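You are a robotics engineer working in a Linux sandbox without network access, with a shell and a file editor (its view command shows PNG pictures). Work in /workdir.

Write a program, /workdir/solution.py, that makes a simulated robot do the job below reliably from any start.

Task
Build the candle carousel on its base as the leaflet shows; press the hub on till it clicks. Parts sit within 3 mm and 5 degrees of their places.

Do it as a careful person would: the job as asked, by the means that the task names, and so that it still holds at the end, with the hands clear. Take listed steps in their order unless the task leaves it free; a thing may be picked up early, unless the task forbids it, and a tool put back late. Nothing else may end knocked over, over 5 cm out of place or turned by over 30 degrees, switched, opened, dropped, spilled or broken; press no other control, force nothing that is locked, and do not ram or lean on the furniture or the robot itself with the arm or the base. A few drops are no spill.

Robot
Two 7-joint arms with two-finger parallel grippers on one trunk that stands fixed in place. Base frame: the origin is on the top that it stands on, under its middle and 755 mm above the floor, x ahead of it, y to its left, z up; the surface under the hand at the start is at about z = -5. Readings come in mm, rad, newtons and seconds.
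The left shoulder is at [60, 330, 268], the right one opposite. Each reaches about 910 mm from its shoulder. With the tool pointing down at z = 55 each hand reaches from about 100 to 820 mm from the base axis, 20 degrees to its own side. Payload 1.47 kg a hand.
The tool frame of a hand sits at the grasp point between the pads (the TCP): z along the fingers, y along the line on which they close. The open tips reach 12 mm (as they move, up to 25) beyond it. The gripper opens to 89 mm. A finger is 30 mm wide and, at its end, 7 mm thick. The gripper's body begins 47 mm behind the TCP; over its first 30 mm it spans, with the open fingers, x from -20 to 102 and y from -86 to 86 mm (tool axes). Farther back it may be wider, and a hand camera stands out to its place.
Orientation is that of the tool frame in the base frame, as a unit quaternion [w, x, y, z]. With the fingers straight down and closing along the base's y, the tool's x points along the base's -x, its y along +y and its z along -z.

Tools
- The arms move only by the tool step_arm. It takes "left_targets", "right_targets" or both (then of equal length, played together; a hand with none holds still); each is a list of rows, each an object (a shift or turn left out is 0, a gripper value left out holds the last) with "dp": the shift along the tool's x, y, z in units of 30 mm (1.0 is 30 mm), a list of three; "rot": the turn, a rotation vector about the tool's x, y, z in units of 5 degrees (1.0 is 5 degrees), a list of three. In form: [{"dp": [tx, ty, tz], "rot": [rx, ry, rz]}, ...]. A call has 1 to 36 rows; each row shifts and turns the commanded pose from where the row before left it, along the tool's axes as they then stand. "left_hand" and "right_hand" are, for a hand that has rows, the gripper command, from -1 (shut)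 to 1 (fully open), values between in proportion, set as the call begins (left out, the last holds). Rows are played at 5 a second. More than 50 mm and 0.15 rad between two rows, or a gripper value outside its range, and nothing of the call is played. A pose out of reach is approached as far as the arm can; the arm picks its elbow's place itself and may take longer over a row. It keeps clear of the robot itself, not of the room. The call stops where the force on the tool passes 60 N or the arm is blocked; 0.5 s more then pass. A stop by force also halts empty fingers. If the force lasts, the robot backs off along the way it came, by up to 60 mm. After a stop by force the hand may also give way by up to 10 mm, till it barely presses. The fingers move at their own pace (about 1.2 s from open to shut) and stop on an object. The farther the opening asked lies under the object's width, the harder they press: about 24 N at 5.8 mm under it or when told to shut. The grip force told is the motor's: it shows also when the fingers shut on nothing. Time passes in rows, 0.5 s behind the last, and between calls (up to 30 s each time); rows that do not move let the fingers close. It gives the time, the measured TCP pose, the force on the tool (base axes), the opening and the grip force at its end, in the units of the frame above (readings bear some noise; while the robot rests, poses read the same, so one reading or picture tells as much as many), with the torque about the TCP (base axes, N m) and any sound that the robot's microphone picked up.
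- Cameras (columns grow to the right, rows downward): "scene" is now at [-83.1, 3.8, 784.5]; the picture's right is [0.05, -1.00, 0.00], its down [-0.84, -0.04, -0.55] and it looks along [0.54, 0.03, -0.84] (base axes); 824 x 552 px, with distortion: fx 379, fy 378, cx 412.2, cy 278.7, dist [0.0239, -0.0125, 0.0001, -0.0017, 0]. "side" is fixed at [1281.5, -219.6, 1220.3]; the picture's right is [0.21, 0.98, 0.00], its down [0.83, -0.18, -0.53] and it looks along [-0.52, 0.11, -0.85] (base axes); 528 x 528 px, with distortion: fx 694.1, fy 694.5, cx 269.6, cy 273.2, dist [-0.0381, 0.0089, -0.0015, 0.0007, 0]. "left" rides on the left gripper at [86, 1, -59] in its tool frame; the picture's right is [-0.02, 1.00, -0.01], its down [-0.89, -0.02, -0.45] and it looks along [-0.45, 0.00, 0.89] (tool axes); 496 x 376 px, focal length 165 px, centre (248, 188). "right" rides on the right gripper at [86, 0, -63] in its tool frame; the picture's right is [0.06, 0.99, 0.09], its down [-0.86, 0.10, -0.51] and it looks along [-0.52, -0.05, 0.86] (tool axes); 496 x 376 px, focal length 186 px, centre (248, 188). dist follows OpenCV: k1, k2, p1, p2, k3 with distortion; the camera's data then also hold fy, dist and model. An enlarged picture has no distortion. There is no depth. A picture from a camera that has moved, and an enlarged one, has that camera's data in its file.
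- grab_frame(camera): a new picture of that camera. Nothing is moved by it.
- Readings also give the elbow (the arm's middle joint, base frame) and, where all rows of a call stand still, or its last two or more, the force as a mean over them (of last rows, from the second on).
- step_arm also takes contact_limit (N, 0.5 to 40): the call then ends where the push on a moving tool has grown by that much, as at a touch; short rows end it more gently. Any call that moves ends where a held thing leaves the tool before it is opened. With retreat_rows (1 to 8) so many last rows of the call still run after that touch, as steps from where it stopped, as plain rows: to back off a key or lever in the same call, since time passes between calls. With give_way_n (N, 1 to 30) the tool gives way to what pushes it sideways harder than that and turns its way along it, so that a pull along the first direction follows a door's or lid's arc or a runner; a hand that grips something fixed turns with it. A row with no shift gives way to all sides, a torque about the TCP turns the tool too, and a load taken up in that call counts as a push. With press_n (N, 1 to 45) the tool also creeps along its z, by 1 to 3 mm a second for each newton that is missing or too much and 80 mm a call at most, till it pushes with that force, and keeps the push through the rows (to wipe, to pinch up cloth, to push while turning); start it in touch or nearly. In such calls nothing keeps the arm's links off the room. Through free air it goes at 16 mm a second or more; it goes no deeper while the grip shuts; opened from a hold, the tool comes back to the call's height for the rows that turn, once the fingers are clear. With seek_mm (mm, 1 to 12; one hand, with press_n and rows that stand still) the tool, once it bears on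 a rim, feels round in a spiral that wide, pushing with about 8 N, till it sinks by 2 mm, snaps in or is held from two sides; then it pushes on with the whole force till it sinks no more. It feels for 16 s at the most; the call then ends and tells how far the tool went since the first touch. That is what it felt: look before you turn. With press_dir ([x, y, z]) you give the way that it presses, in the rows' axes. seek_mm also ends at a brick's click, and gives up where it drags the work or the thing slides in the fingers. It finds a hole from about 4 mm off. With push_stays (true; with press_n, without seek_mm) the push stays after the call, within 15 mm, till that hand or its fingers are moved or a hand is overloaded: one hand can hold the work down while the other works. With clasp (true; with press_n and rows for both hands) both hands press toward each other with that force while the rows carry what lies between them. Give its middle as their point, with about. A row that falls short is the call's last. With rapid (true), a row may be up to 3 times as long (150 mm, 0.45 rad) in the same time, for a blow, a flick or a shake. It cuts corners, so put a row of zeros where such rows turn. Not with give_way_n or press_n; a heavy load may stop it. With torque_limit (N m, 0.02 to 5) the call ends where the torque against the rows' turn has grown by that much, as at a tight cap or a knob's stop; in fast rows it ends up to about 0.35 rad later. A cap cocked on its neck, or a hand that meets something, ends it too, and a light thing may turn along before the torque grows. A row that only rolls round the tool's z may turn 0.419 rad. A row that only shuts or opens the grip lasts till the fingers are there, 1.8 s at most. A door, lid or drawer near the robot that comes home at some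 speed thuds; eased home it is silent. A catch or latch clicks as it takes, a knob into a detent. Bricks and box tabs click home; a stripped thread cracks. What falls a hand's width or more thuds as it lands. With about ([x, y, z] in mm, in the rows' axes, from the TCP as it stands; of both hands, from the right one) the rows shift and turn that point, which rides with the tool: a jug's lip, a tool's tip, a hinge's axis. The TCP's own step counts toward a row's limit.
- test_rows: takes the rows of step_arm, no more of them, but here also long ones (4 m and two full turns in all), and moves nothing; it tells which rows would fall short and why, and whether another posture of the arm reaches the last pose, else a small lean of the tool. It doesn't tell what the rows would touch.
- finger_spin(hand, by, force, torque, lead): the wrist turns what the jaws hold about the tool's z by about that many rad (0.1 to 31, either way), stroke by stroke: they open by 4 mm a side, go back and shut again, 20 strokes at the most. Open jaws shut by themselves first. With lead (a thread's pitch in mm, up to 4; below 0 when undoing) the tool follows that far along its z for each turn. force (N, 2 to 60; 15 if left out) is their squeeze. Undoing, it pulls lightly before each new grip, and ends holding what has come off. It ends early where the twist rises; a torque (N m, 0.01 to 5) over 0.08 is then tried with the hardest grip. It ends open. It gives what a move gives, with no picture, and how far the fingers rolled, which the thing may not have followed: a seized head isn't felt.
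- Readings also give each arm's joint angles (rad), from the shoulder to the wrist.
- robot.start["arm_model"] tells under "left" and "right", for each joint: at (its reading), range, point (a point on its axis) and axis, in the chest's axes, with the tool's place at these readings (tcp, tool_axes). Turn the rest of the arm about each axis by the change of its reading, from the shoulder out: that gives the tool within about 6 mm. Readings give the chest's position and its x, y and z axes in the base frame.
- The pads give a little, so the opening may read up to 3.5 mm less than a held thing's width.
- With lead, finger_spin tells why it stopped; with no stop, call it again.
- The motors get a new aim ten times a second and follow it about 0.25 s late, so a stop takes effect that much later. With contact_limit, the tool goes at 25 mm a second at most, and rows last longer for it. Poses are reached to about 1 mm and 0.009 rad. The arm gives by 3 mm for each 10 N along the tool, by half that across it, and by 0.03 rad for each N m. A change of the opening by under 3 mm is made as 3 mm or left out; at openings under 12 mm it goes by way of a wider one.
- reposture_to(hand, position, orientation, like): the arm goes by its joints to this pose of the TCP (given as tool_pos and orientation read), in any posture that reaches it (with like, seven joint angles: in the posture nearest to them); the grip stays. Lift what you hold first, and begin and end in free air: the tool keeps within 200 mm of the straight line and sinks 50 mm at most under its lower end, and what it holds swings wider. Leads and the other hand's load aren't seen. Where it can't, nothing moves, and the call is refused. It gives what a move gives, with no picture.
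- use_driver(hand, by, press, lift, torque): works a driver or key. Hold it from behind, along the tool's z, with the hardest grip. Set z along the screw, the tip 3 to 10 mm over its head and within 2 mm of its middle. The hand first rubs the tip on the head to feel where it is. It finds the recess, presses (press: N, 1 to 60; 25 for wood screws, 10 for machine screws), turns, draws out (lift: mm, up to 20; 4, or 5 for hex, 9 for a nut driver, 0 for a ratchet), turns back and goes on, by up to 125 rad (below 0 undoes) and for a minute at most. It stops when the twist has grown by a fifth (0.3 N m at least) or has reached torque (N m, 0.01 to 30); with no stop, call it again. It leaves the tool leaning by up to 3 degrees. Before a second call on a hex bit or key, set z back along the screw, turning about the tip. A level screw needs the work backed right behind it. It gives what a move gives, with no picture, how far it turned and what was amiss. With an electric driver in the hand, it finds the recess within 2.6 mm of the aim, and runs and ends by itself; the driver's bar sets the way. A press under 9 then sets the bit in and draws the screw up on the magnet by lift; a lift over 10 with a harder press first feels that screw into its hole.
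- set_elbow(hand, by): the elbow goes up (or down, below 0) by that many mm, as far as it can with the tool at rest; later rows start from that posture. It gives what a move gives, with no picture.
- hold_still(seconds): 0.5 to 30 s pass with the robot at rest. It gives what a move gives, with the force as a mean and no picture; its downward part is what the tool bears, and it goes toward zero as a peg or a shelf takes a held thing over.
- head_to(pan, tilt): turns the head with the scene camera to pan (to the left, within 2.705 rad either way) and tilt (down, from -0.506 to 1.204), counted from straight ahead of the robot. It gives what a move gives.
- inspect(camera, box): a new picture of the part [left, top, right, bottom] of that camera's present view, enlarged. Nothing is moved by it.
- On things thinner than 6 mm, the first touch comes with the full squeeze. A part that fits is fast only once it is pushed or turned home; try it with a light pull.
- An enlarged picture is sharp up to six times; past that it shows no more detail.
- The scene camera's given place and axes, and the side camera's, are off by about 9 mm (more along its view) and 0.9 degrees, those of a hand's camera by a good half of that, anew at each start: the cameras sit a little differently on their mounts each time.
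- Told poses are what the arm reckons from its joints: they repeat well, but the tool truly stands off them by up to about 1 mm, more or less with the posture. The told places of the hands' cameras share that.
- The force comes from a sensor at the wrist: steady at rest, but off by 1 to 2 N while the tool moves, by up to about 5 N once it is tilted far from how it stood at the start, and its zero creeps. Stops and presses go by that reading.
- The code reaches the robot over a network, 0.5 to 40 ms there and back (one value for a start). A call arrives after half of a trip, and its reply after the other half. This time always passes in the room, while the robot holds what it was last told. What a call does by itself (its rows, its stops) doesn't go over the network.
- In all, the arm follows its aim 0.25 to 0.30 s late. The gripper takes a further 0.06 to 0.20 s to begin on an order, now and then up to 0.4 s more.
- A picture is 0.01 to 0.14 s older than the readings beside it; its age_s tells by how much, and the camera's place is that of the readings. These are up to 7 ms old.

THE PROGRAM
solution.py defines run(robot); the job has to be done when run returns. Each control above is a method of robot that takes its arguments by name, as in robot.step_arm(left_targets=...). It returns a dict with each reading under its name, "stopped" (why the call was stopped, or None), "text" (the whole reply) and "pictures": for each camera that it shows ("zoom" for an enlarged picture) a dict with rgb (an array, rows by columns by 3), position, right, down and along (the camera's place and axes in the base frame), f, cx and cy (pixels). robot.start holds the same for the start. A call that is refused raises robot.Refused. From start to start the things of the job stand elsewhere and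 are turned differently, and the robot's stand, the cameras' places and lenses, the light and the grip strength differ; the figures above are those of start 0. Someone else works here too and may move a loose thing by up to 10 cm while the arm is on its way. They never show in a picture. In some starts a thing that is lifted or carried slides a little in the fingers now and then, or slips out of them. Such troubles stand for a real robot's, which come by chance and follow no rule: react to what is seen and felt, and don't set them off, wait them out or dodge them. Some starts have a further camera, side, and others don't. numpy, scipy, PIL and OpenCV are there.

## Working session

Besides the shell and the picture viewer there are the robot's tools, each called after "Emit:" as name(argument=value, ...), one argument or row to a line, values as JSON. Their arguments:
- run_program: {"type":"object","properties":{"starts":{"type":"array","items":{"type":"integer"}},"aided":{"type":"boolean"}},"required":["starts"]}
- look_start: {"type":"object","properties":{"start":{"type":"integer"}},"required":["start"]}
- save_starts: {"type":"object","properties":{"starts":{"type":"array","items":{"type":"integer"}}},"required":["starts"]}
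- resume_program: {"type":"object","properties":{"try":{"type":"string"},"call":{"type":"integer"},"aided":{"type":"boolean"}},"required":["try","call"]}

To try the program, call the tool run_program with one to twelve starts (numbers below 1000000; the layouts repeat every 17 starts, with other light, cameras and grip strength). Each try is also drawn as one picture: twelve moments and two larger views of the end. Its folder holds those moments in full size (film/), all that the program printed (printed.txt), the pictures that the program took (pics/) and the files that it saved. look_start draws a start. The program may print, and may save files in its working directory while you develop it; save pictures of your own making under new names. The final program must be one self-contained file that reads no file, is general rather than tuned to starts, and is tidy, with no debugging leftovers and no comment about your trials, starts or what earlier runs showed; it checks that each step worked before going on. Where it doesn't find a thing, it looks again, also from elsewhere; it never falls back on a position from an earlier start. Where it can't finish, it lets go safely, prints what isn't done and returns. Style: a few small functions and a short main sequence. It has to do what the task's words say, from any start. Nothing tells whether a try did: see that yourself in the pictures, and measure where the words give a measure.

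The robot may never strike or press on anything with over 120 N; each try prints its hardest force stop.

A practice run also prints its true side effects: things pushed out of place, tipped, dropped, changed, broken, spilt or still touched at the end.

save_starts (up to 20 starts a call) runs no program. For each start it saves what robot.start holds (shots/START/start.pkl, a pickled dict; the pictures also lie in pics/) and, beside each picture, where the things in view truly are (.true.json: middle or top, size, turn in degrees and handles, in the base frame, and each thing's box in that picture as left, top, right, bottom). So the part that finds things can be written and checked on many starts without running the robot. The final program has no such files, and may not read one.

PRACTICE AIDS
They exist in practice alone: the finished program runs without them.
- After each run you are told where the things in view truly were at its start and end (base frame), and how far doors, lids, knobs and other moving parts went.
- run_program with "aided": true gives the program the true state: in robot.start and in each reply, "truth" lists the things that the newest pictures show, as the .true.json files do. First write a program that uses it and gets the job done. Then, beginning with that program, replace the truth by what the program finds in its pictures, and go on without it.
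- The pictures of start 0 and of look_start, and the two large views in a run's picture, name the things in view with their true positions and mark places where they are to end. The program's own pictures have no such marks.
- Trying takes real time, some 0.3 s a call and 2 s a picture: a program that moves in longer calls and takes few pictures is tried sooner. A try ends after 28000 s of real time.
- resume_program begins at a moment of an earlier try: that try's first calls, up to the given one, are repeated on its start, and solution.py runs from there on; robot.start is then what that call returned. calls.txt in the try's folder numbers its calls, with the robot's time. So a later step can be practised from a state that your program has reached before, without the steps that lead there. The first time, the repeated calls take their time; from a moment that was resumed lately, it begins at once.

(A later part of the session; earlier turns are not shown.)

```bash
cd /workdir/dev && cat src/g_find.py
```

```text
# ---------------------------------------------------------------- finding things

TABLE = np.array([0.0, -900.0]), np.array([950.0, 650.0])
BORNE_OUT = 0.54


def picture(shop, camera, box):
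    zoom = shop.robot.inspect(camera=camera.name, box=box)['pictures']['zoom']
    view = view_of(zoom, [arm.balls() for arm in shop.arms])
    view.pose, view.rgb = pose_of(camera.bias) @ view.pose @ camera.mount, camera.balanced(view.rgb)
    return view


def hand_picture(shop, arm, point, radius):
    arm.rest()
    return picture(shop, arm.camera, arm.camera.box_round(arm.pose, point, radius))


def head_picture(shop, point, radius):
    return picture(shop, shop.head, shop.head.box_round(STILL, point, radius))


def head_tiles(shop, margin=170):
    """Enlarged pictures from the head that cover the mat and so much of the table round it."""
    park(shop, *shop.arms)
    mat, whole = shop.the('mat'), shop.head.whole
    border = mat.shape.corners + np.sign(mat.shape.corners) * (margin, margin, 0)
    pixels = np.clip(whole.project(place_points(mat.pose, border)), 0, whole.size)
    low, high, size = pixels.min(0), pixels.max(0), whole.size // 3
    counts = np.ceil((high - low) / (size - 6)).astype(int)
    starts = [np.linspace(a, max(a, b), n).astype(int) for a, b, n in zip(low, high - size, counts)]
    return [picture(shop, shop.head, np.r_[corner, corner + size].tolist()) for corner in itertools.product(*starts)]


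def look(shop, arm, thing, radius, reach=250, earlier=(), roll_weight=0.0, steep=(15, 35, 50)):
    """A picture by the hand camera, from a side that shows the thing well and differs from the earlier ones."""
    sides = np.array([pose_of(thing.middle) @ turn('z', round_) @ turn('y', off) @ shift(z=reach) @ turn('x', 180)
                      for off in steep for round_ in range(0, 360, 30)])
    skin = place_points(thing.pose, thing.shape.skin)
    screens = [other for other in shop.besides(thing) if other.kind not in ('mat', 'holder')]
    costs = np.array([8 * np.any([other.hides(side[:3, 3], skin) for other in screens], 0).mean()
                      + sum(max(0, 55 - degrees_between(side[:3, 2], thing.middle - view.eye)) / 8 for view in earlier)
                      for side in sides])
    cameras = (sides[:, None] @ np.array([turn('z', roll) for roll in range(0, 360, 45)])).reshape(-1, 4, 4)
    tools = cameras @ inv(arm.camera.offset)
    joints, strains = postures(shop, arm, tools)
    costs = np.repeat(costs, 8) + strains + abs(joints - arm.joints) @ (0.5, 0.5, 0.3, 0.3, 0.3, 0.3, 0.25)
    for view in earlier:
        costs += roll_weight * np.maximum(0, 2 - norm(rotation_vector(inv(view.pose) @ cameras), axis=1))
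    rows = np.flatnonzero(np.isfinite(costs))
    costs[rows] += 3 * crowding(shop.gaps(*arm.hand_at(tools[rows], OPEN), shop.things) - shop.wary, 18, 10)
    best = costs.argmin()
    if not np.isfinite(costs[best]):
        raise Setback(f'the {arm.side} hand cannot get a look at the {thing.kind}')
    travel(shop, arm, joints[best], tools[best])
    if arm.gap < OPEN - 5 and not arm.load:
        arm.set_gap(OPEN)
    return hand_picture(shop, arm, thing.middle, radius)


def find_mat(views, floor):
    above = from_above(views, floor, *TABLE, 3.0)
    mask = (likeness(above.level(1.5)[0], 'mat') > 0.8).astype(np.uint8)
    count, labels, sizes, _ = cv2.connectedComponentsWithStats(cv2.morphologyEx(mask, cv2.MORPH_OPEN, np.ones((3, 3))))
    if count < 2:
        raise Setback('the mat is not to be seen')
    areas = np.r_[0, sizes[1:, cv2.CC_STAT_AREA]]
    points = floor_grid(floor, *TABLE, 3.0)[areas[labels] > 0.15 * areas.max()]
    (x, y), (length, width), angle = cv2.minAreaRect(points[:, :2].astype(np.float32))
    if length < width:
        length, width, angle = width, length, angle + 90
    shape = Shape(('mat', box(-length / 2, length / 2, -width / 2, width / 2, -MAT_THICKNESS, 0)))
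    return Thing('mat', shift(x, y, floor) @ turn('z', angle), shape)


def find_large(shop, kind, views, floor):
    """The base on the mat, or the easel that stands beside it or has fallen over, in the head's pictures."""
    mat, chart = shop.the('mat'), Chart(views, floor, *TABLE, slack=6.0)
    candidates = [thing for thing in chart.search(kind, 60, mat.middle, 550)
                  if tilt_of(thing.pose) > 45 or (shop.off_mat(thing.middle) > 50) == (kind == 'easel')][:10]
    for thing in candidates:
        lean = tilt_of(thing.pose) / 40
        fit([thing], views, leeway((12, 12, 6), (lean, lean, 12)), 12)
        thing.score = agreement(thing, views, reach=2)
    if not any(thing.score > 0.45 for thing in candidates):
        raise Setback(f'the {kind} is not to be seen')
    return max(candidates, key=lambda thing: thing.score)


def spot_parts(shop, views, wanted, centre, reach, least, anyhow=False):
    """Parts of the wanted kinds that pictures from one place show besides the known things, the likeliest first."""
    low, high = centre[:2] - reach - 100, centre[:2] + reach + 100
    low, high = np.maximum(low, TABLE[0] - 50), np.minimum(high, TABLE[1] + 50)
    known = [thing for thing in shop.things if thing.kind != 'mat']
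    chart = Chart(views, shop.floor, low, high, known)
    candidates = [thing for kind, count in wanted.items() if count > 0
                  for thing in chart.search(kind, 6 + 4 * count, centre, reach, anyhow)]
    spotted = pick_out(candidates, from_above(views, shop.floor, low, high, 0.75), known, least)
    return sorted(spotted, key=lambda thing: shop.off_mat(thing.middle) / 2000 - thing.score)


def take_stock(shop, views):
    """Notes the parts that the head sees: first the plain ones, then those partly hidden if they stand upright."""
    for least, most_tilt in (0.67, 180), (0.57, 180), (0.36, 8):
        wanted = {kind: count - sum(thing.kind == kind for thing in shop.things) for kind, count in PARTS.items()}
        if not any(wanted.values()):
            break
        for thing in spot_parts(shop, views, wanted, shop.the('mat').middle, 500, least):
            if wanted[thing.kind] > 0 and tilt_of(thing.pose) <= most_tilt:
                wanted[thing.kind] -= 1
                shop.things.append(thing)


def find_bumps(shop, views):
    """Where nothing should be put down: the grey holders on the mat, and the trestles under the beam."""
    mat, level = shop.the('mat'), shop.floor + 12
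    rgb, ground = from_above(views, level, *TABLE, 3.0).rgb, floor_grid(level, *TABLE, 3.0)
    grey = likeness(rgb, 'grey') - likeness(rgb, 'mat') > 0.5
    grey &= (abs(mat.local(ground)) < mat.shape.corners.max(0) - 25)[..., :2].all(2)
    for thing in shop.besides(mat):
        grey[grey] = ~thing.shape.crossed(thing.local(views[0].eye), thing.local(ground[grey]), 1.1).any(1)
    blobs = cv2.morphologyEx(grey.astype(np.uint8), cv2.MORPH_OPEN, np.ones((3, 3)))
    count, labels = cv2.connectedComponents(blobs)
    feet = [ground[labels == label].mean(0) - (0, 0, 12) for label in range(1, count)]
    return [*(Thing('bump', pose_of(foot, mat.pose[:3, :3])) for foot in feet),
            *(Thing('trestles', beam.pose) for beam in shop.loose('beam'))]


def is_new(shop, thing):
    return all(norm(other.middle - thing.middle) > 0.4 * thing.shape.radius + 6
               for other in shop.things if other.kind == thing.kind)


def find_peg(shop, vane, views):
    """The vane or its like upside down. Only the peg tells them apart, and one that points down may be hidden."""
    def likelihood(way):
        evidence = support([way], views, shop.things, 1) - support([Thing('pegless vane', way.pose)], views, shop.things, 1)
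        tip = place_points(way.pose, (0, 0, -14))
        return (max(evidence, 0) + 3 if tilt_of(way.pose) < 70 else evidence) - 6 * (tip[2] < shop.floor_at(tip) - 5)

    return max(vane, vane.copy(vane.pose @ stem_roll(180)), key=likelihood)


def find_holes(shop, part, views):
    """The round part, turned about its axis so that its holes are where they are seen."""
    ways = [part.copy(part.pose @ turn('z', angle)) for angle in range(0, PERIODS.get(part.kind, 360), 6)]
    return max(ways, key=lambda way: support([way.holes()], views, [part, *shop.things], 2.5))


def locate(shop, guess, views, anyhow=False):
    """The pose near the guess that the close views bear out best: lying as usual, or anyhow and at any height."""
    middle, candidates = guess.middle, [guess.copy()]
    levels = np.arange(shop.floor - MAT_THICKNESS, max(shop.floor + 46, middle[2]), 14)
    for view, level in itertools.product(views, levels if anyhow else [shop.floor_at(middle)]):
        chart = Chart([view], level, middle[:2] - 220, middle[:2] + 220)
        candidates += chart.search(guess.kind, 6, middle, 25, anyhow)
    best = max(candidates, key=lambda thing: settle(thing, views, shop.things, 9) * is_new(shop, thing))
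    variants = [best.copy(best.pose @ stem_roll(roll)) for roll in ((0, 180, -25, 25) if best.kind == 'vane' else (0,))]
    best = max(variants, key=lambda thing: settle(thing, views, shop.things, 4))
    if best.kind in ('vane', 'turntable', 'hub'):
        best = (find_peg if best.kind == 'vane' else find_holes)(shop, best, views)
        settle(best, views, shop.things, 2)
    return best


def refit_neighbours(shop, part, views):
    """Corrects the things near the part from the same close views, and adds the holders that they show."""
    charts = [Chart([view], shop.floor, part.middle[:2] - 220, part.middle[:2] + 220) for view in views]
    holders = [Thing('holder', bump.pose) for bump in shop.uneven if bump.kind == 'bump']
    holders += [holder for chart in charts for holder in chart.search('holder', 3, part.middle, 60)]
    for thing in [*shop.besides(part, shop.the('base'), shop.the('easel'), *shop.built), *holders]:
        if thing.kind == 'mat':
            fit([thing], views, leeway((6, 6, 0), 0), 8, shop.things)
        elif any(view.shows(thing.middle) for view in views):
            moved = thing.copy()
            if settle(moved, views, shop.besides(thing), 8) > 0.48:
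                thing.pose = moved.pose
                if thing in holders and is_new(shop, thing):
                    shop.things.append(thing)


def study(shop, guess):
    """Looks closely at a supposed part from two sides; returns it with those views if it is there."""
    if guess not in shop.things:
        shop.things.append(guess)
    arm, views = shop.arms_by_distance(guess)[0], []
    for _ in range(2):
        views.append(look(shop, arm, guess, max(75, guess.shape.radius + 30), earlier=views))
    shop.things.remove(guess)
    part = locate(shop, guess, views)
    if part.score < 0.7:
        leaning = locate(shop, guess, views, anyhow=True)
        part = leaning if leaning.score > max(part.score, BORNE_OUT) + 0.05 else part
    if part.score < BORNE_OUT or not is_new(shop, part):
        return None, views
    part.failures = guess.failures
    shop.things.append(part)
    refit_neighbours(shop, part, views)
    return part, views


def sweep_points(shop):
    """Places all over the mat and the table round it; first those near the mat that are hidden from the head."""
    def promise(point):
        patch = floor_grid(point[2], point - 80, point + 80, 20).reshape(-1, 3)
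        hidden = np.any([thing.hides(shop.head.whole.eye, patch) for thing in shop.besides(mat)], 0)
        return hidden.mean() - shop.off_mat(point) / 250

    mat = shop.the('mat')
    points = place_points(mat.pose, [(x, y, 0) for y in range(-400, 401, 200) for x in range(-500, 501, 200)])
    points = [point for point in points if point[0] > 100 and min(norm(a.shoulder - point) for a in shop.arms) < 850]
    return sorted(points, key=promise, reverse=True)


def guesses(shop, kind):
    """Where a part of the kind may be: as known, as the head now sees it, and as the hands see it."""
    base, mat = shop.the('base'), shop.the('mat')
    shop.things = shop.besides(*(part for part in shop.loose(kind) if part.failures > 1 and part.score < 0.6))
    yield from sorted(shop.loose(kind), key=lambda t: (t.failures, tilt_of(t.pose) > 8, distance(t.pose, base.pose)))
    tiles = head_tiles(shop, 400)
    for reach, anyhow in (650, False), (450, True):
        yield from spot_parts(shop, tiles, {kind: 15}, mat.middle, reach, 0.35, anyhow)[:2]
    for point in sweep_points(shop):
        place = Thing('holder', pose_of(point))
        try:
            view = look(shop, shop.arms_by_distance(place)[0], place, 170, reach=380)
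        except Setback:
            continue
        yield from spot_parts(shop, [view], {kind: 4}, point, 170, 0.48)[:1]


def find_part(shop, kind):
    for guess in guesses(shop, kind):
        try:
            part, views = study(shop, guess)
        except Setback:
            shop.things = shop.besides(guess)
            continue
        if part:
            return part, views
    raise Hopeless(f'no loose {kind} is to be seen')


def calibrate(shop, arm, errors):
    """Finds how the hand camera truly sits, from several views of the base; returns where this hand has the base."""
    base, views = shop.the('base'), []
    for reach in 330, 260, 190, 260, 190, 330:
        try:
            views.append(look(shop, arm, base, 125, reach, views, roll_weight=1.5))
        except Setback:
            continue
        if len(views) == 2:
            fit([base], views, errors, 25)
    mount = STILL
    for reach in 14, 3:
        mount = mount @ fit([base], views, errors, reach, shop.things, mount_errors=leeway((5, 5, 9), 0.7))
    if len(views) < 3 or min(agreement(base, [view], shop.things, 2) for view in views) < 0.45:
        raise Setback(f'the {arm.side} camera does not show the base where it should be')
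    arm.camera.mount = arm.camera.mount @ mount
    return base.pose[:3, 3]


def calibrate_hands(shop):
    """Sets both hand cameras right, and makes the arms agree on where the base is."""
    base = shop.the('base')
    near, far = shop.arms_by_distance(base)
    places = calibrate(shop, near, leeway(15, (0, 0, 3))), calibrate(shop, far, leeway(1, (0, 0, 0.3)))
    if norm(np.subtract(*places)) > 4:
        raise Setback('the hands do not agree on where the base is')
    base.pose = pose_of(np.mean(places, 0), base.pose[:3, :3])
    for arm, place in zip((near, far), places):
        arm.camera.bias += base.pose[:3, 3] - place
    shop.floor = base.pose[2, 3]


def aim_head(shop, things, view, errors, reach):
    """Corrects the head camera so that the things, whose places are known, appear where they are."""
    shop.head.mount = shop.head.mount @ fit(things, [view], leeway(0, 0), reach, shop.things, mount_errors=errors)


def calibrate_head(shop, seen):
    """Sets the head camera right, which has seen the base at that pose."""
    base = shop.the('base')
    park(shop, *shop.arms)
    view = head_picture(shop, place_points(seen, base.shape.middle), 130)
    rays = unit(place_points(inv(view.pose), [seen[:3, 3], base.pose[:3, 3]]))
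    shop.head.mount = twist(np.r_[0, 0, 0, np.cross(*rays)])
    view.pose = view.pose @ shop.head.mount
    aim_head(shop, [base], view, leeway((7, 7, 12), 0.9), 8)


def find_bench(shop):
    """Finds the mat, the base and the easel as the head sees them; returns its pictures."""
    height, width, _ = shop.robot.start['pictures']['scene']['rgb'].shape
    shop.head = Camera('scene', shop.robot.inspect(camera='scene', box=[0, 0, width, height])['pictures']['zoom'])
    shop.things, shop.wary = [find_mat([shop.head.whole], shop.floor)], WARY
    tiles = head_tiles(shop)
    shop.things.append(find_large(shop, 'base', tiles, shop.floor))
    shop.things.append(find_large(shop, 'easel', [shop.head.whole, *tiles], shop.floor - MAT_THICKNESS))
    return tiles


def take_bearings(shop):
    """Finds what stands on the table, sets the cameras right by the base, and then notes the parts afresh."""
    tiles = find_bench(shop)
    base, easel = shop.the('base'), shop.the('easel')
    take_stock(shop, tiles)
    seen = base.pose
    calibrate_hands(shop)
    calibrate_head(shop, seen)
    for tile in tiles:
        tile.pose = tile.pose @ shop.head.mount
    easel.pose = pose_of((base.pose - seen)[:3, 3]) @ easel.pose
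    easel.pose[2, 3] += shop.floor - MAT_THICKNESS - place_points(easel.pose, easel.shape.corners)[:, 2].min()
    fit([easel], tiles, leeway((12, 12, 0), (0, 0, 3)), 14)
    shop.things, shop.wary = [find_mat(tiles, shop.floor), base, easel], 0.0
    take_stock(shop, tiles)
    shop.uneven = find_bumps(shop, tiles)


def survey(shop):
    """Takes the bearings, with the head turned otherwise if that fails."""
    for arm in shop.arms:
        arm.swing(PARKED)
    for pan, tilt in (-0.1, 1.05), (0.05, 1.0), (-0.3, 1.1), (0.2, 1.15):
        try:
            park(shop, *shop.arms)
            shop.robot.head_to(pan=pan, tilt=tilt)
            return take_bearings(shop)
        except Setback as setback:
            print(f'Setback: {setback}.')
    raise Hopeless('the work place cannot be made out')
```

```bash
cd /workdir/dev && cat src/h_plan.py
```

```text
# ---------------------------------------------------------------- choosing a grip

Grip = collections.namedtuple('Grip', 'pose point width rim early cost')
Plan = collections.namedtuple('Plan', 'cost arm grip tool', defaults=(None, None, None))
PLAY, BACK, LIFT, HOVER, DROP = 9, 65, 60, 12, 4
# The opening to ask for where a full squeeze would crush the part.
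GENTLE = {'tealight': 34.2}
# The rim of a seat that the pads never meet, and that of one which a grip is not meant for.
CLEAR, BARRED = -99, 999


def shortfall(hold, width, rim):
    """By how much a part stays above its seat when the fingers have come down to the rim of that."""
    tips = box(-12, 12, -width / 2, width / 2, *[finger_tip(width) - 3.5] * 2)
    return max(0.0, rim + 5 - place_points(hold, tips)[..., 2].min(-1).max())


def grip_at(point, width, rim, pitch=0, depth=5.0, low=0.0, spin=0, roll=0, cost=0.0):
    """The pads meet the part at a point that lies depth behind their tips and low beside their middle."""
    point = np.array(point if np.ndim(point) else (0, 0, point), float)
    pose = (pose_of(point) @ turn('z', spin) @ turn('y', 180) @ turn('x', roll) @ turn('y', pitch)
            @ shift(low * np.sign(pitch), 0, depth - finger_tip(width)))
    return Grip(pose, point, width, rim, shortfall(pose, width, rim), cost + abs(pitch) / 25)


def both_ways(*pitches):
    return sorted({way * pitch for pitch in pitches for way in (-1, 1)})


def figure_grips(height, width):
    """Grips by the widest part: for seating the figure, and for getting it out from between other things."""
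    ways = (0, 0), (15, 3), (30, 5), (45, 3), (55, 2), (65, 3), (72, 4), (92, 0)
    seating = [grip_at(height, width, 11, pitch, 7 if abs(pitch) < 20 else 5, low, cost=0.3 + 0.2 * (pitch > 0))
               for pitch, low in ways for pitch in both_ways(pitch)]
    freeing = [grip_at(height, width, BARRED, pitch, depth, low, cost=abs(low) / 5 + 4 - depth)
               for pitch in both_ways(70, 84, 100) for low in (-11, -8, -4, 4, 10) for depth in (4, -3)]
    return seating + freeing


def vane_grips(spin):
    """Grips by the stem, square or askew, and by the peg."""
    seating = [grip_at((20 - abs(pitch) / 15, 0, 6), 12, CLEAR, pitch, depth, spin=spin, roll=roll,
                       cost=spin / 150 + (4 - depth) / 2 + abs(roll) / 5)
               for pitch in both_ways(0, 15, 30) for roll in both_ways(0, 9, 18)
               for depth in (4, 2, 0) if depth or pitch]
    turning = [grip_at((21, 0, 6), 14, BARRED, pitch, depth, spin=spin, roll=roll, cost=abs(wrap(roll, 90)) / 8)
               for roll in both_ways(*range(30, 181, 15)) for pitch, depth in ((0, 4), (0, 2), (20, 1), (-20, 1))]
    by_peg = [grip_at((0, 0, -10), 11, BARRED, pitch, 5, min(7.5, abs(pitch) / 6), spin + 90, 180, cost=2)
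              for pitch in both_ways(0, 30, 55, 70, 82, 94)]
    return seating + turning + by_peg


GRIPS = {
    'turntable': [grip_at(81 if abs(pitch) < 60 else 72, 18, 12, pitch, 8, spin=spin)
                  for pitch in both_ways(0, 15, 30, 62, 75) for spin in range(0, 360, 30)],
    'snowman': figure_grips(21.5, 27) + [grip_at(42, 21, 11, pitch, 6) for pitch in both_ways(0, 15, 30)]
    + [grip_at(47, 21, 11, pitch, 5) for pitch in both_ways(45, 58, 70, 82)]
    + [grip_at(58, 14, BARRED, pitch, 4, 10, cost=4) for pitch in both_ways(60, 92)],
    'fir': figure_grips(23.5, 28) + [grip_at(39.5, 24, 11, pitch, 6, cost=1) for pitch in both_ways(0, 15, 30)],
    'tealight': [grip_at(17.5, 38, 12, pitch, 6 - abs(pitch) / 20, abs(pitch) / 8) for pitch in both_ways(0, 15, 30, 45)]
    + [grip_at(11 + 6 * np.cos(np.radians(pitch)), 38, BARRED, pitch, 4, 10 * np.cos(np.radians(pitch)))
       for pitch in both_ways(65, 90, 120, 135)],
    'post': [grip_at(100, 16, 12, pitch, 10 if abs(pitch) < 50 else 4) for pitch in both_ways(0, 15, 30, 45, 58, 70, 82)]
    + [grip_at(62, 16, BARRED, pitch, 4) for pitch in both_ways(90)],
    'beam': [grip_at((x, 0, 6), 24, CLEAR, pitch, 3.5 - abs(pitch) / 5, cost=abs(x) / 40)
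             for x in (-40, 0, 40) for pitch in both_ways(0, 12, 25)]
    + [grip_at((x, 6, 6), 12, BARRED, 0, 4, roll=90) for x in (-30, 30)]
    + [grip_at((72 * np.sign(pitch), 0, 6), width, BARRED, pitch, 3, abs(pitch) / 7, roll=roll, cost=3)
       for pitch in both_ways(25, 45, 62, 78) for width, roll in ((24, 0), (12, 90))],
    'hub': [grip_at(27, 17, CLEAR, pitch, 9 - abs(pitch) / 5, spin=spin, cost=abs(pitch) / 25)
            for pitch in both_ways(0, 12, 25) for spin in (0, 20, 40)]
    + [grip_at(33, 17, CLEAR, 0, 3.5, spin=spin, cost=3) for spin in (0, 20, 40)]
    + [grip_at(8, 74, BARRED, pitch, 8, spin=spin) for pitch in both_ways(45, 70, 90, 110) for spin in range(0, 60, 12)],
    'vane': vane_grips(0) + vane_grips(180),
}
# How each kind may be let go over the mat, as (pitch, roll, height, cost); a leaning one tips over by itself.
RELEASES = {
    'turntable': [(0, 0, 0, 0), (30, 0, 0, 6)], 'snowman': [(0, 0, 0, 0), (96, 0, 0, 6)],
    'fir': [(0, 0, 0, 0), (97, 0, 0, 6)], 'post': [(0, 0, 0, 2), (90, 0, 0, 5)],
    'tealight': [(0, 0, 0, 0), (22, 0, 2, 3), (42, 0, 2, 6), (90, 0, 0, 20)],
    'beam': [(0, 0, 0, 0), (0, 45, 3, 4)], 'hub': [(0, 0, 0, 0), (32, 0, 0, 4), (55, 0, 0, 7), (90, 0, 0, 25)],
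    'vane': [(11, -30, 0, 0), (4, 0, 0, 3), (3, -50, 3, 3), (0, 20, 14, 8), (-10, -86, 0, 20), (-8, 95, 2, 26)],
}


def symmetries(kind):
    """The turns that leave a part as it is."""
    turns = [turn('z', angle) for angle in range(0, 360, PERIODS.get(kind, 360) or 15)]
    if kind in ('post', 'beam'):
        middle = pose_of(SHAPES[kind].middle)
        turns += [middle @ turn('x', 180) @ inv(middle) @ way for way in turns]
    return np.array(turns)


def handling(shop, arm, tools, gap, rise, things):
    """The cost of each tool pose, entered along its axis and left upwards or the reverse.

    Also gives the joint angles at the two ends of that way.
    """
    back, above = tools @ shift(z=-BACK), shift(z=rise) @ tools
    cost = np.where(tools[:, 2, 2] < -0.1, 1 + tools[:, 2, 2], np.inf)
    for stop in tools, tools @ shift(z=-15), tools @ shift(z=-35), back, shift(z=rise / 2) @ tools, above:
        rows = np.flatnonzero(np.isfinite(cost))
        cost[rows] += crowding(shop.gaps(*arm.hand_at(stop[rows], gap), things), 0.3, 3) / 2
    rows, ends = np.flatnonzero(np.isfinite(cost)), np.zeros((2, len(tools), 7))
    joints, strains = postures(shop, arm, tools[rows])
    cost[rows] += strains
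    for end, stop in zip(ends, (back, above)):
        end[rows], reached = arm.solve(stop[rows], joints)
        cost[rows] += strain(shop, arm, end[rows], reached) / 2
    return cost, *ends


def grip_costs(shop, arm, part, poses, grips, rise, raised=0.0):
    """For each pose of the part and each grip: the least cost of having the hand there, and the hand's pose."""
    tools = np.array(poses)[:, None, None] @ symmetries(part.kind) @ np.array([grip.pose for grip in grips])[:, None]
    tools[..., 2, 3] += np.reshape(raised, (-1, 1))
    cost, widths = np.zeros(tools.shape[:3]), np.array([grip.width for grip in grips])
    for width in set(widths):
        some = tools[:, widths == width]
        cost[:, widths == width] = handling(shop, arm, some.reshape(-1, 4, 4), width + PLAY, rise,
                                            shop.besides(part))[0].reshape(some.shape[:3])
    return cost.min(2), np.take_along_axis(tools, cost.argmin(2)[..., None, None, None], 2)[:, :, 0]


def ways_to_take(shop, arm, part):
    """A plan for each grip with which the arm can take the part as it lies."""
    grips = GRIPS[part.kind]
    costs, tools = grip_costs(shop, arm, part, [part.pose], grips, LIFT)
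    return [Plan(cost + grip.cost + arm.parked + shop.whim(part), arm, grip, tool)
            for cost, grip, tool in zip(costs[0], grips, tools[0]) if np.isfinite(cost)]


def seating_costs(shop, arm, part, grips):
    """For each grip, the least cost of putting the part into a free seat."""
    parent, seats = free_seats(shop, part.kind)
    early, rise = np.array([grip.early for grip in grips]), ENTRIES[part.kind] + HOVER
    return grip_costs(shop, arm, part, [parent.pose @ seat for seat in seats], grips, rise, early)[0].min(0) + early / 4


def cheapest(plans):
    return min((plan for plan in plans if np.isfinite(plan.cost)), key=lambda plan: plan.cost, default=Plan(np.inf))


def plan_direct(shop, part, takes):
    """The best of the ways to take the part for going straight to a seat."""
    takes = {arm: [plan for plan in plans if plan.grip.early < ENTRIES[part.kind] - 3] for arm, plans in takes.items()}
    return cheapest(plan._replace(cost=plan.cost + cost) for arm, plans in takes.items() if plans
                    for plan, cost in zip(plans, seating_costs(shop, arm, part, [plan.grip for plan in plans])))


def plan_with_turn(shop, part, takes):
    """The same with the rotor turned first, and by how much."""
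    angle, plans = rotor_angle(shop), {}
    for by in 40, -40, 80, -80, 120, -120, 160, -160:
        set_rotor(shop, angle + by)
        plans[by] = plan_direct(shop, part, takes)
    set_rotor(shop, angle)
    by = min(plans, key=lambda key: plans[key].cost + abs(key) / 100)
    return plans[by], by


def free_spots(shop, part, count):
    """Places on the mat with room for the part, well apart, each with its cost."""
    mat = shop.the('mat')
    length, width, _ = mat.shape.corners.max(0) - max(40, 0.8 * part.shape.radius)
    local = np.array([(x, y, 0) for x in np.arange(-length, length, 20) for y in np.linspace(-width, width, 9)])
    points = place_points(mat.pose, local)
    column, size = points[:, None] + [(0, 0, 10), (0, 0, 40), (0, 0, 100)], part.shape.radius + 20
    room = shop.gaps(column, np.full(3, size), shop.besides(part, mat) + shop.uneven)[:, 1:].min(1)
    costs = (norm(points - shop.the('base').middle, axis=1) / 25 + abs(local[:, 1]) / 10 + np.maximum(10 - room, 0)) / 8
    spots = []
    for row in costs.argsort():
        if len(spots) < count and room[row] > -0.6 * size and all(norm(points[row] - other) > 100 for other, _ in spots):
            spots.append((points[row], costs[row]))
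    return spots


def lying_places(shop, part, releases):
    """Poses in which the part could be left on the mat, with what each costs."""
    places, costs = [], []
    for (point, spot_cost), (pitch, roll, height, cost) in itertools.product(free_spots(shop, part, 3), releases):
        for yaw in range(0, 360 if pitch or roll else PERIODS.get(part.kind, 360) or 1, 40):
            places.append(shift(z=height) @ pose_of(point) @ turn('z', yaw) @ resting(part.kind, pitch, roll))
            costs.append(spot_cost + cost + shop.whim(part))
    if not places:
        raise Setback(f'there is no room to put the {part.kind} down')
    skins = place_points(np.array(places), part.shape.skin)
    gaps = shop.gaps(skins, np.zeros(skins.shape[1]), shop.besides(part, shop.the('mat')) + shop.uneven)
    return places, costs + crowding(gaps[:, 1:], 4, 8)


def find_blocker(shop, part):
    """The loose part whose going would best let the fingers at this one."""
    everything, costs = shop.things, {}
    for other in shop.besides(part, *shop.built):
        if other.kind in PARTS and norm(other.middle - part.middle) < part.shape.radius + other.shape.radius + 60:
            shop.things = shop.besides(other)
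            costs[other] = 4 * other.failures + cheapest(plan for arm in shop.arms for plan in ways_to_take(shop, arm, part)).cost
            shop.things = everything
    if not np.isfinite(min(costs.values(), default=np.inf)):
        raise Setback(f'no grip suits the {part.kind} as it lies')
    return min(costs, key=costs.get)


def plan_detour(shop, part, takes):
    """The best of the ways to take the part for laying it down elsewhere or otherwise."""
    places, costs = lying_places(shop, part, RELEASES[part.kind])
    best = Plan(np.inf)
    for plan in sorted(sum(takes.values(), []), key=lambda plan: plan.cost)[:120]:
        if plan.cost + min(*costs, 60) < best.cost:
            layings = grip_costs(shop, plan.arm, part, places, [plan.grip], LIFT, DROP)[0][:, 0] + costs
            best = cheapest([best, plan._replace(cost=plan.cost + min(layings.min(), 60))])
    return best
```

```bash
cd /workdir/dev && cat src/i_skills.py
```

```text
# ---------------------------------------------------------------- watching the carousel

def arrange(shop):
    """Puts the built parts where their seats now are."""
    for part in shop.built:
        part.pose = part.parent.pose @ part.seat


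def free_seats(shop, kind):
    """What takes the kind, and its seats that are still empty."""
    _, parent, seats = next(step for step in LEAFLET if step[0] == kind)
    parent = shop.the(parent)
    taken = [part.seat for part in shop.built if part.kind == kind]
    seats = [seat for seat in seats if all(distance(seat, other) > 5 for other in taken)]
    return parent, [seat @ turn('z', angle) for seat in seats for angle in ((0, 180) if kind == 'turntable' else (0,))]


def set_rotor(shop, angle):
    turntable = shop.the('turntable')
    turntable.seat = pose_of(turntable.seat[:3, 3]) @ turn('z', angle)
    arrange(shop)


def rotor_angle(shop):
    return heading(shop.the('turntable').seat[:, 0])


def rotor_marks(shop):
    """What shows how the rotor is turned."""
    return [part.holes() if part.kind in ('turntable', 'hub') else part
            for part in shop.built if part.kind in ROTOR]


def follow_rotor(shop, views):
    """Finds how the rotor is turned. It counts as unturned unless the views plainly show otherwise."""
    @functools.cache
    def evidence(by, reach=2.5):
        set_rotor(shop, before + by)
        return support(rotor_marks(shop), views, shop.things, reach) - min(1.5 * abs(by), 8 + abs(by) / 60)

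    before = rotor_angle(shop)
    rough = max(range(-18, 19, 6), key=evidence)
    if evidence(rough) < 6 * len(rotor_marks(shop)):
        rough = max(range(-180, 180, 6), key=evidence)
    set_rotor(shop, before + rough)
    marks = rotor_marks(shop)
    fit(marks, views, leeway(0.2, (0.1, 0.1, 3)), 3, shop.things, marks[0].pose)
    fine = wrap(heading((inv(shop.the('base').pose) @ marks[0].pose)[:, 0]) - before)
    set_rotor(shop, before + max(0, fine, key=lambda by: evidence(by, 1.0)))


def follow_carousel(shop, views, head=None):
    """Brings the place of the base and the turn of the rotor up to date."""
    base = shop.the('base')
    base.pose = shift(z=shop.floor - base.pose[2, 3]) @ base.pose
    arrange(shop)
    steady = [base, *(part for part in shop.built if part.kind not in ('snowman', 'fir', 'vane'))]
    fit(steady, views, leeway((3, 3, 0.4), (0, 0, 2)), 5, shop.things, base.pose)
    arrange(shop)
    if support(steady, views, shop.things, 1) < 0:
        raise Astray('the carousel is not where it was')
    if head:
        aim_head(shop, steady, head, leeway(1.5, 0.2), 4)
    if shop.built:
        follow_rotor(shop, [*views, head] if head else views)


def refind_carousel(shop):
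    """Searches for the base again, after it has not been where it was."""
    base, tiles = shop.the('base'), head_tiles(shop)
    found = find_large(shop, 'base', tiles, shop.floor)
    angle = heading(base.pose[:, 0])
    base.pose = shift(*found.pose[:2, 3], shop.floor) @ turn('z', angle + wrap(heading(found.pose[:, 0]) - angle, 180))
    arrange(shop)
    follow_carousel(shop, tiles)


def misfit(part, pose):
    """How far a part is from a pose, as a share of what is allowed."""
    nearest = min((pose @ way for way in symmetries(part.kind)), key=lambda way: norm(rotation_vector(inv(way) @ part.pose)))
    round_ = PERIODS.get(part.kind) == 0 or part.kind in ('turntable', 'hub')
    degrees = (degrees_between(nearest[:3, 2], part.pose[:3, 2]) if round_
               else np.degrees(norm(rotation_vector(inv(nearest) @ part.pose))))
    return max(norm(part.middle - part.copy(nearest).middle) / (4 if part.kind == 'vane' else 2.5), degrees / 4.5)


def count_as_built(shop, part, parent, seat):
    angle = heading((inv(parent.pose @ seat) @ part.pose)[:, 0]) if part.kind in ('turntable', 'hub') else 0
    part.parent, part.seat = parent, seat @ turn('z', angle) @ turn('y', VANE_SAG if part.kind == 'vane' else 0)
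    shop.built.append(part)
    arrange(shop)


def accept_if_seated(shop, part):
    """Counts a part that was found as built if it sits in one of its seats."""
    parent, seats = free_seats(shop, part.kind)
    seat = min(seats, key=lambda one: misfit(part, parent.pose @ one))
    if misfit(part, parent.pose @ seat) < 1:
        count_as_built(shop, part, parent, seat)
    return part in shop.built


def look_round(shop, thing, count, radius, reach):
    """Pictures of the carousel or a part of it from several sides, some from low down."""
    views = []
    for _ in range(count):
        views.append(look(shop, shop.arms_by_distance(thing)[0], thing, radius, reach, views, steep=(30, 50, 68)))
    return views


def confirm(shop, part, views):
    """Whether these or better views show a built part in its seat; if not, it counts as loose again."""
    for closer in False, True:
        if closer:
            views = look_round(shop, part, 2, part.shape.radius + 45, 260)
            follow_carousel(shop, views)
        seen = part.copy()
        fit([seen], views, leeway(2, (3, 3, 5)), 4, shop.besides(part))
        if agreement(seen, views, shop.besides(part)) > 0.38 and misfit(seen, part.pose) < 1:
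            if part.kind in ('turntable', 'hub'):
                part.seat = part.seat @ turn('z', heading((inv(part.pose) @ seen.pose)[:, 0]))
            arrange(shop)
            return True
    shop.built.remove(part)
    return False


def check_work(shop):
    """Looks the carousel over from all round; whether every built part is still in its seat."""
    whole = Thing('carousel', shop.the('base').pose, Shape(('wood', lathe((80, 30), (80, 170)))))
    views = look_round(shop, whole, 3, 130, 330)
    follow_carousel(shop, views)
    bearing = [part.parent for part in shop.built]
    return all([confirm(shop, part, views) for part in list(shop.built) if part not in bearing])


# ---------------------------------------------------------------- handling a part

def holds(arm, grip):
    return arm.gap > grip.width - 6 and arm.squeeze > 2


def take_hold(shop, part, plan, views=()):
    """Closes the fingers on the part, after a last look from just above it."""
    arm, gap, relative = plan.arm, plan.grip.width + PLAY, inv(part.pose) @ plan.tool
    _, back, _ = handling(shop, arm, plan.tool[None], gap, LIFT, shop.besides(part))
    arm.set_gap(gap)
    travel(shop, arm, back[0], plan.tool @ shift(z=-BACK))
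    view = hand_picture(shop, arm, part.middle, part.shape.radius + 25)
    if part in shop.built:
        follow_carousel(shop, [view])
    else:
        fit([part], [*views, view], leeway(2, 1), 3, shop.things)
        fit([part], [view], leeway((1.5, 1.5, 0.3), 0.2), 2, shop.things, pose_of(part.middle, view.pose[:3, :3]))
    if agreement(part, [view], shop.things) < 0.42:
        raise Setback(f'the {part.kind} is no longer where it was')
    tool = part.pose @ relative
    if arm.glide(tool @ shift(z=-12), contact_limit=8) or arm.glide(tool, 2.5, contact_limit=6):
        if distance(arm.pose, tool) > 2:
            arm.glide(tool @ shift(z=-BACK))
            raise Setback(f'the fingers met something on the way to the {part.kind}')
    arm.set_gap(GENTLE.get(part.kind, 0))
    if not holds(arm, plan.grip) or arm.gap > plan.grip.width + 5.5:
        let_go(arm, gap)
        raise Setback(f'the fingers did not get the {part.kind}')


def let_go(arm, gap):
    arm.load = None
    arm.set_gap(gap)
    arm.glide(arm.pose @ shift(z=-12), 4)
    arm.glide(arm.pose @ shift(z=12 - BACK), contact_limit=15)


def landing(shop, part):
    """Where a falling part would first meet something."""
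    drops = np.array([shift(z=-drop) @ part.pose for drop in range(0, 1000, 4)])
    skins = place_points(drops, part.shape.skin)
    return drops[(shop.gaps(skins, np.zeros(skins.shape[1]), shop.besides(part)).min(1) < 0).argmax()]


def check_load(shop, arm):
    if arm.load and not holds(arm, arm.grip):
        part, arm.load = arm.load, None
        part.pose = landing(shop, part)
        arm.glide(arm.pose @ shift(z=-30), contact_limit=8)
        raise Fallen(f'the {part.kind} has slipped out of the fingers')


def squared(hold, point):
    """The hold after flat faces of the part have come to lie against the pads."""
    closing = hold[:3, 1]
    face = np.sign(closing) * (abs(closing) == abs(closing).max())
    swing = unit(np.cross(closing, face)) * np.radians(degrees_between(closing, face))
    return twist(np.r_[point, swing]) @ shift(*-point) @ hold


def held_askew(arm):
    return arm.load.kind == 'vane' and arm.gap > 13.5


def find_in_hand(shop, arm, views):
    """Measures how the part sits in the fingers, where it may have swung or slid; returns how surely."""
    part, tries = arm.load, []
    if part.kind in ('vane', 'beam') and not held_askew(arm):
        part.pose = arm.pose @ inv(squared(arm.hold, arm.grip.point))
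    frame = pose_of(place_points(part.pose, arm.grip.point), arm.pose[:3, :3])
    for slide, errors, reach in ((0, leeway((0.8, 0.3, 1.2), (1, 5, 2)), 4), (0, leeway((5, 0.5, 6), (6, 15, 4)), 12),
                                 (12, leeway((5, 0.5, 6), (6, 15, 4)), 12)):
        moved = part.copy(shift(z=-slide) @ part.pose)
        fit([moved], views, errors, reach, shop.besides(part), frame)
        tries.append((agreement(moved, views, shop.besides(part), 0.4) + 0.04 * (not tries), moved.pose))
    score, part.pose = max(tries, key=lambda item: item[0])
    arm.hold = inv(part.pose) @ arm.pose
    early = shortfall(symmetries(part.kind) @ arm.hold, arm.grip.width, arm.grip.rim)
    arm.grip = arm.grip._replace(early=min(early, ENTRIES[part.kind] - 3))
    return score


def look_at_load(shop, arm):
    check_load(shop, arm)
    return find_in_hand(shop, arm, [hand_picture(shop, arm, arm.load.middle, arm.load.shape.radius + 25)])


def pick_up(shop, part, plan, views):
    """Takes the part and lifts it; whether it then sits in the fingers well enough to be built in."""
    arm = plan.arm
    take_hold(shop, part, plan, views)
    arm.load, arm.grip, arm.hold = part, plan.grip, inv(part.pose) @ arm.pose
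    arm.hold = arm.hold @ shift(y=(inv(arm.hold) @ np.r_[plan.grip.point, 1])[1])
    start = arm.pose
    if not arm.glide(shift(z=18) @ start, 4, contact_limit=15):
        arm.glide(shift(z=LIFT) @ start, 14)
    return look_at_load(shop, arm) > 0.4 and not held_askew(arm)


def carry_over(shop, arm, targets, rise, raised, extra=0.0):
    """Takes the held part to above the best of the targets; returns the pose that it is to get there."""
    part, grip = arm.load, arm.grip._replace(pose=arm.hold)
    costs, tools = grip_costs(shop, arm, part, targets, [grip], rise, raised)
    if not np.isfinite(costs.min()):
        raise Setback(f'the {part.kind} cannot be put there as it is held')
    tool = tools[(costs[:, 0] + extra).argmin(), 0]
    _, _, above = handling(shop, arm, tool[None], grip.width + PLAY, rise, shop.besides(part))
    travel(shop, arm, above[0], shift(z=rise) @ tool)
    check_load(shop, arm)
    return shift(z=-raised) @ tool @ inv(arm.hold)


def lay_down(shop, arm):
    """Leaves the held part on the mat, the right way up if that can be done, else as it hangs."""
    check_load(shop, arm)
    up = -arm.hold[:3, 2]
    hanging = -np.degrees(np.arcsin(np.clip(up[0], -1, 1))), heading(up[:0:-1]), 3, 50
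    places, costs = lying_places(shop, arm.load, [*RELEASES[arm.load.kind], hanging])
    place = carry_over(shop, arm, places, LIFT, DROP, costs)
    look_at_load(shop, arm)
    if not arm.glide(shift(z=8) @ place @ arm.hold, 8, contact_limit=6):
        arm.glide(shift(z=-6) @ place @ arm.hold, 1.3, contact_limit=4)
    let_go(arm, arm.grip.width + PLAY)


def lower_into(shop, arm, seat, nudges):
    """Lowers the held part into its seat, feeling round it where it meets the rim."""
    entry, goal = ENTRIES[arm.load.kind], seat @ arm.hold
    for nudge in nudges:
        mouth = shift(*nudge, entry + 2.5) @ goal
        arm.glide(mouth, 4, contact_limit=8)
        arm.glide(mouth)
        for limit in 4, 8:
            arm.glide(shift(z=goal[2, 3] - 3 - arm.pose[2, 3]) @ arm.pose, 1.3, contact_limit=limit)
            check_load(shop, arm)
            if (arm.pose - goal)[2, 3] < arm.grip.early + 2.5:
                return True
        arm.glide(shift(z=mouth[2, 3] - arm.pose[2, 3]) @ arm.pose, 4)
    return False


def press_home(arm):
    """Presses the hub straight down, harder and harder, till it clicks."""
    for force in 15, 25, 33, 40, 45:
        if arm.clicked:
            break
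        arm.step([{}] * 6, press_n=force, press_dir=(-arm.pose[2, :3]).tolist())
    if not arm.clicked:
        arm.glide(shift(z=ENTRIES['hub'] + HOVER) @ arm.pose, 4)
        raise Setback('the hub has not clicked')


def watch(shop, arm, point, radius):
    """Pictures by the hand and the head, by which the carousel and the held part are brought up to date."""
    own, head = hand_picture(shop, arm, point, radius), head_picture(shop, point, radius + 20)
    check_load(shop, arm)
    follow_carousel(shop, [own], head)
    if arm.load:
        find_in_hand(shop, arm, [own, head])
    return own, head


def hover(shop, arm, radius):
    """Brings the held part over a free seat, once more if it has shifted much; returns its pose in that seat."""
    part = arm.load
    parent, seats = free_seats(shop, part.kind)
    for _ in range(2):
        goal = carry_over(shop, arm, [parent.pose @ seat for seat in seats], ENTRIES[part.kind] + HOVER,
                          arm.grip.early + 1.5)
        seat, planned = inv(parent.pose) @ goal, goal @ arm.hold
        watch(shop, arm, (part.middle + goal[:3, 3]) / 2, radius)
        if abs(place_points(parent.pose @ seat @ arm.hold - planned, [(0, 0, 20), (0, 0, -60)])).max() < 6:
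            break
    return parent.pose @ seat


def insert(shop, arm):
    """Puts the held part into a free seat, and checks that it sits there."""
    part, arm.clicked = arm.load, False
    radius = max(70, part.shape.radius + 25)
    for ring in 0, 0.9, 1.6:
        goal = hover(shop, arm, radius)
        nudges = [(0, 0)] + [turn('z', angle)[:2, 0] * ring for angle in range(0, 360, 60) if ring]
        if lower_into(shop, arm, goal, nudges):
            watch(shop, arm, part.middle, radius)
            if part.kind == 'hub' or misfit(part, shift(z=arm.grip.early) @ goal) < 2.5:
                break
        arm.glide(shift(z=(goal @ arm.hold - arm.pose)[2, 3] + ENTRIES[part.kind] + HOVER) @ arm.pose, 5)
    else:
        raise Setback(f'the {part.kind} does not go in')
    if part.kind == 'hub':
        press_home(arm)
    let_go(arm, arm.grip.width + PLAY)
    parent, seats = free_seats(shop, part.kind)
    count_as_built(shop, part, parent, min(seats, key=lambda seat: norm(parent.pose @ seat - goal)))
    if not confirm(shop, part, watch(shop, arm, part.middle, radius)):
        raise Setback(f'the {part.kind} does not seem to sit right')


def turn_rotor(shop, by):
    """Turns the rotor by its spindle or, once that is on, by the hub."""
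    handle = [part for part in shop.built if part.kind in ('turntable', 'hub')][-1]
    grips, plans = [grip for grip in GRIPS[handle.kind] if grip.pose[2, 2] < -0.999], []
    for arm, grip in itertools.product(shop.arms, grips):
        tools = handle.pose @ symmetries(handle.kind) @ grip.pose
        costs, joints, _ = handling(shop, arm, tools, grip.width + PLAY, LIFT, shop.besides(handle))
        ends = joints[:, 6] - np.radians(by) * (arm.axes[6] @ arm.tool[:3, 2])
        plans += [Plan(cost + grip.cost + arm.parked + abs(end) / 3, arm, grip, tool)
                  for cost, end, tool in zip(costs, ends, tools) if abs(end) < 2.8 and np.isfinite(cost)]
    plan, angle = cheapest(plans), rotor_angle(shop) + by
    if not plan.arm:
        raise Setback('no hand can turn the rotor')
    take_hold(shop, handle, plan)
    plan.arm.glide(plan.arm.pose @ turn('z', rotor_angle(shop) - angle), contact_limit=12)
    set_rotor(shop, angle)
    let_go(plan.arm, plan.grip.width + PLAY)
    follow_carousel(shop, [hand_picture(shop, plan.arm, handle.middle, 110)])


# ---------------------------------------------------------------- the job

def set_aside(shop, blocker):
    """Moves a loose part that is in the way to a free place."""
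    blocker.failures += 1
    part, views = study(shop, blocker)
    if part:
        plan = cheapest(plan for arm in shop.arms for plan in ways_to_take(shop, arm, part))
        if not plan.arm:
            raise Setback(f'no grip suits the {part.kind} that is in the way')
        pick_up(shop, part, plan, views)
        lay_down(shop, plan.arm)


def fit_part(shop, kind):
    """Finds a loose part of the kind and builds it in, or lays it ready for that."""
    part, views = find_part(shop, kind)
    if accept_if_seated(shop, part):
        return
    part.failures += 1
    takes = {arm: ways_to_take(shop, arm, part) for arm in shop.arms}
    if not any(takes.values()):
        return set_aside(shop, find_blocker(shop, part))
    plan, by, direct = plan_direct(shop, part, takes), 0, True
    if plan.cost > 16 and kind in ROTOR and kind != 'turntable':
        turned, angle = plan_with_turn(shop, part, takes)
        plan, by = (turned._replace(cost=turned.cost + 4), angle) if turned.cost + 4 < plan.cost else (plan, 0)
    if plan.cost > 20 and (detour := plan_detour(shop, part, takes)).cost + 10 < plan.cost:
        plan, by, direct = detour, 0, False
    if by:
        turn_rotor(shop, by)
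    if not pick_up(shop, part, plan, views) or not direct:
        return lay_down(shop, plan.arm)
    try:
        insert(shop, plan.arm)
    except Astray:
        refind_carousel(shop)
        insert(shop, plan.arm)


def missing(shop):
    return [kind for kind, count in PARTS.items() for _ in range(count - sum(p.kind == kind for p in shop.built))]


def free_hands(shop):
    """Puts down what a hand still holds."""
    for arm in shop.arms:
        if arm.load:
            lay_down(shop, arm)


def next_move(shop):
    """Does the next thing that the carousel needs; whether it is finished."""
    free_hands(shop)
    if missing(shop):
        fit_part(shop, missing(shop)[0])
    elif abs(wrap(rotor_angle(shop), 180)) > 3:
        turn_rotor(shop, -wrap(rotor_angle(shop), 180))
    else:
        return check_work(shop)
    return False


def build(shop):
    tries, remedy = collections.Counter(), None
    while tries[len(shop.built)] < 12:
        tries[len(shop.built)] += 1
        try:
            if remedy:
                remedy(shop)
                remedy = None
            if next_move(shop):
                return
        except Setback as setback:
            print(f'Setback: {setback}.')
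            remedy = {Astray: refind_carousel, Fallen: check_work}.get(type(setback))
    raise Hopeless('too many setbacks')


def withdraw(shop):
    """Leaves the hands empty and clear of the work."""
    for step in free_hands, free_hands, lambda _: park(shop, *shop.arms):
        try:
            step(shop)
        except Setback as setback:
            print(f'Setback: {setback}.')


def run(robot):
    shop = Shop(robot)
    try:
        survey(shop)
        build(shop)
        print('The carousel is built.')
    except (Setback, Hopeless) as reason:
        print(f'Stopped: {reason}. Not built in: {", ".join(missing(shop)) or "nothing"}.')
    withdraw(shop)
```

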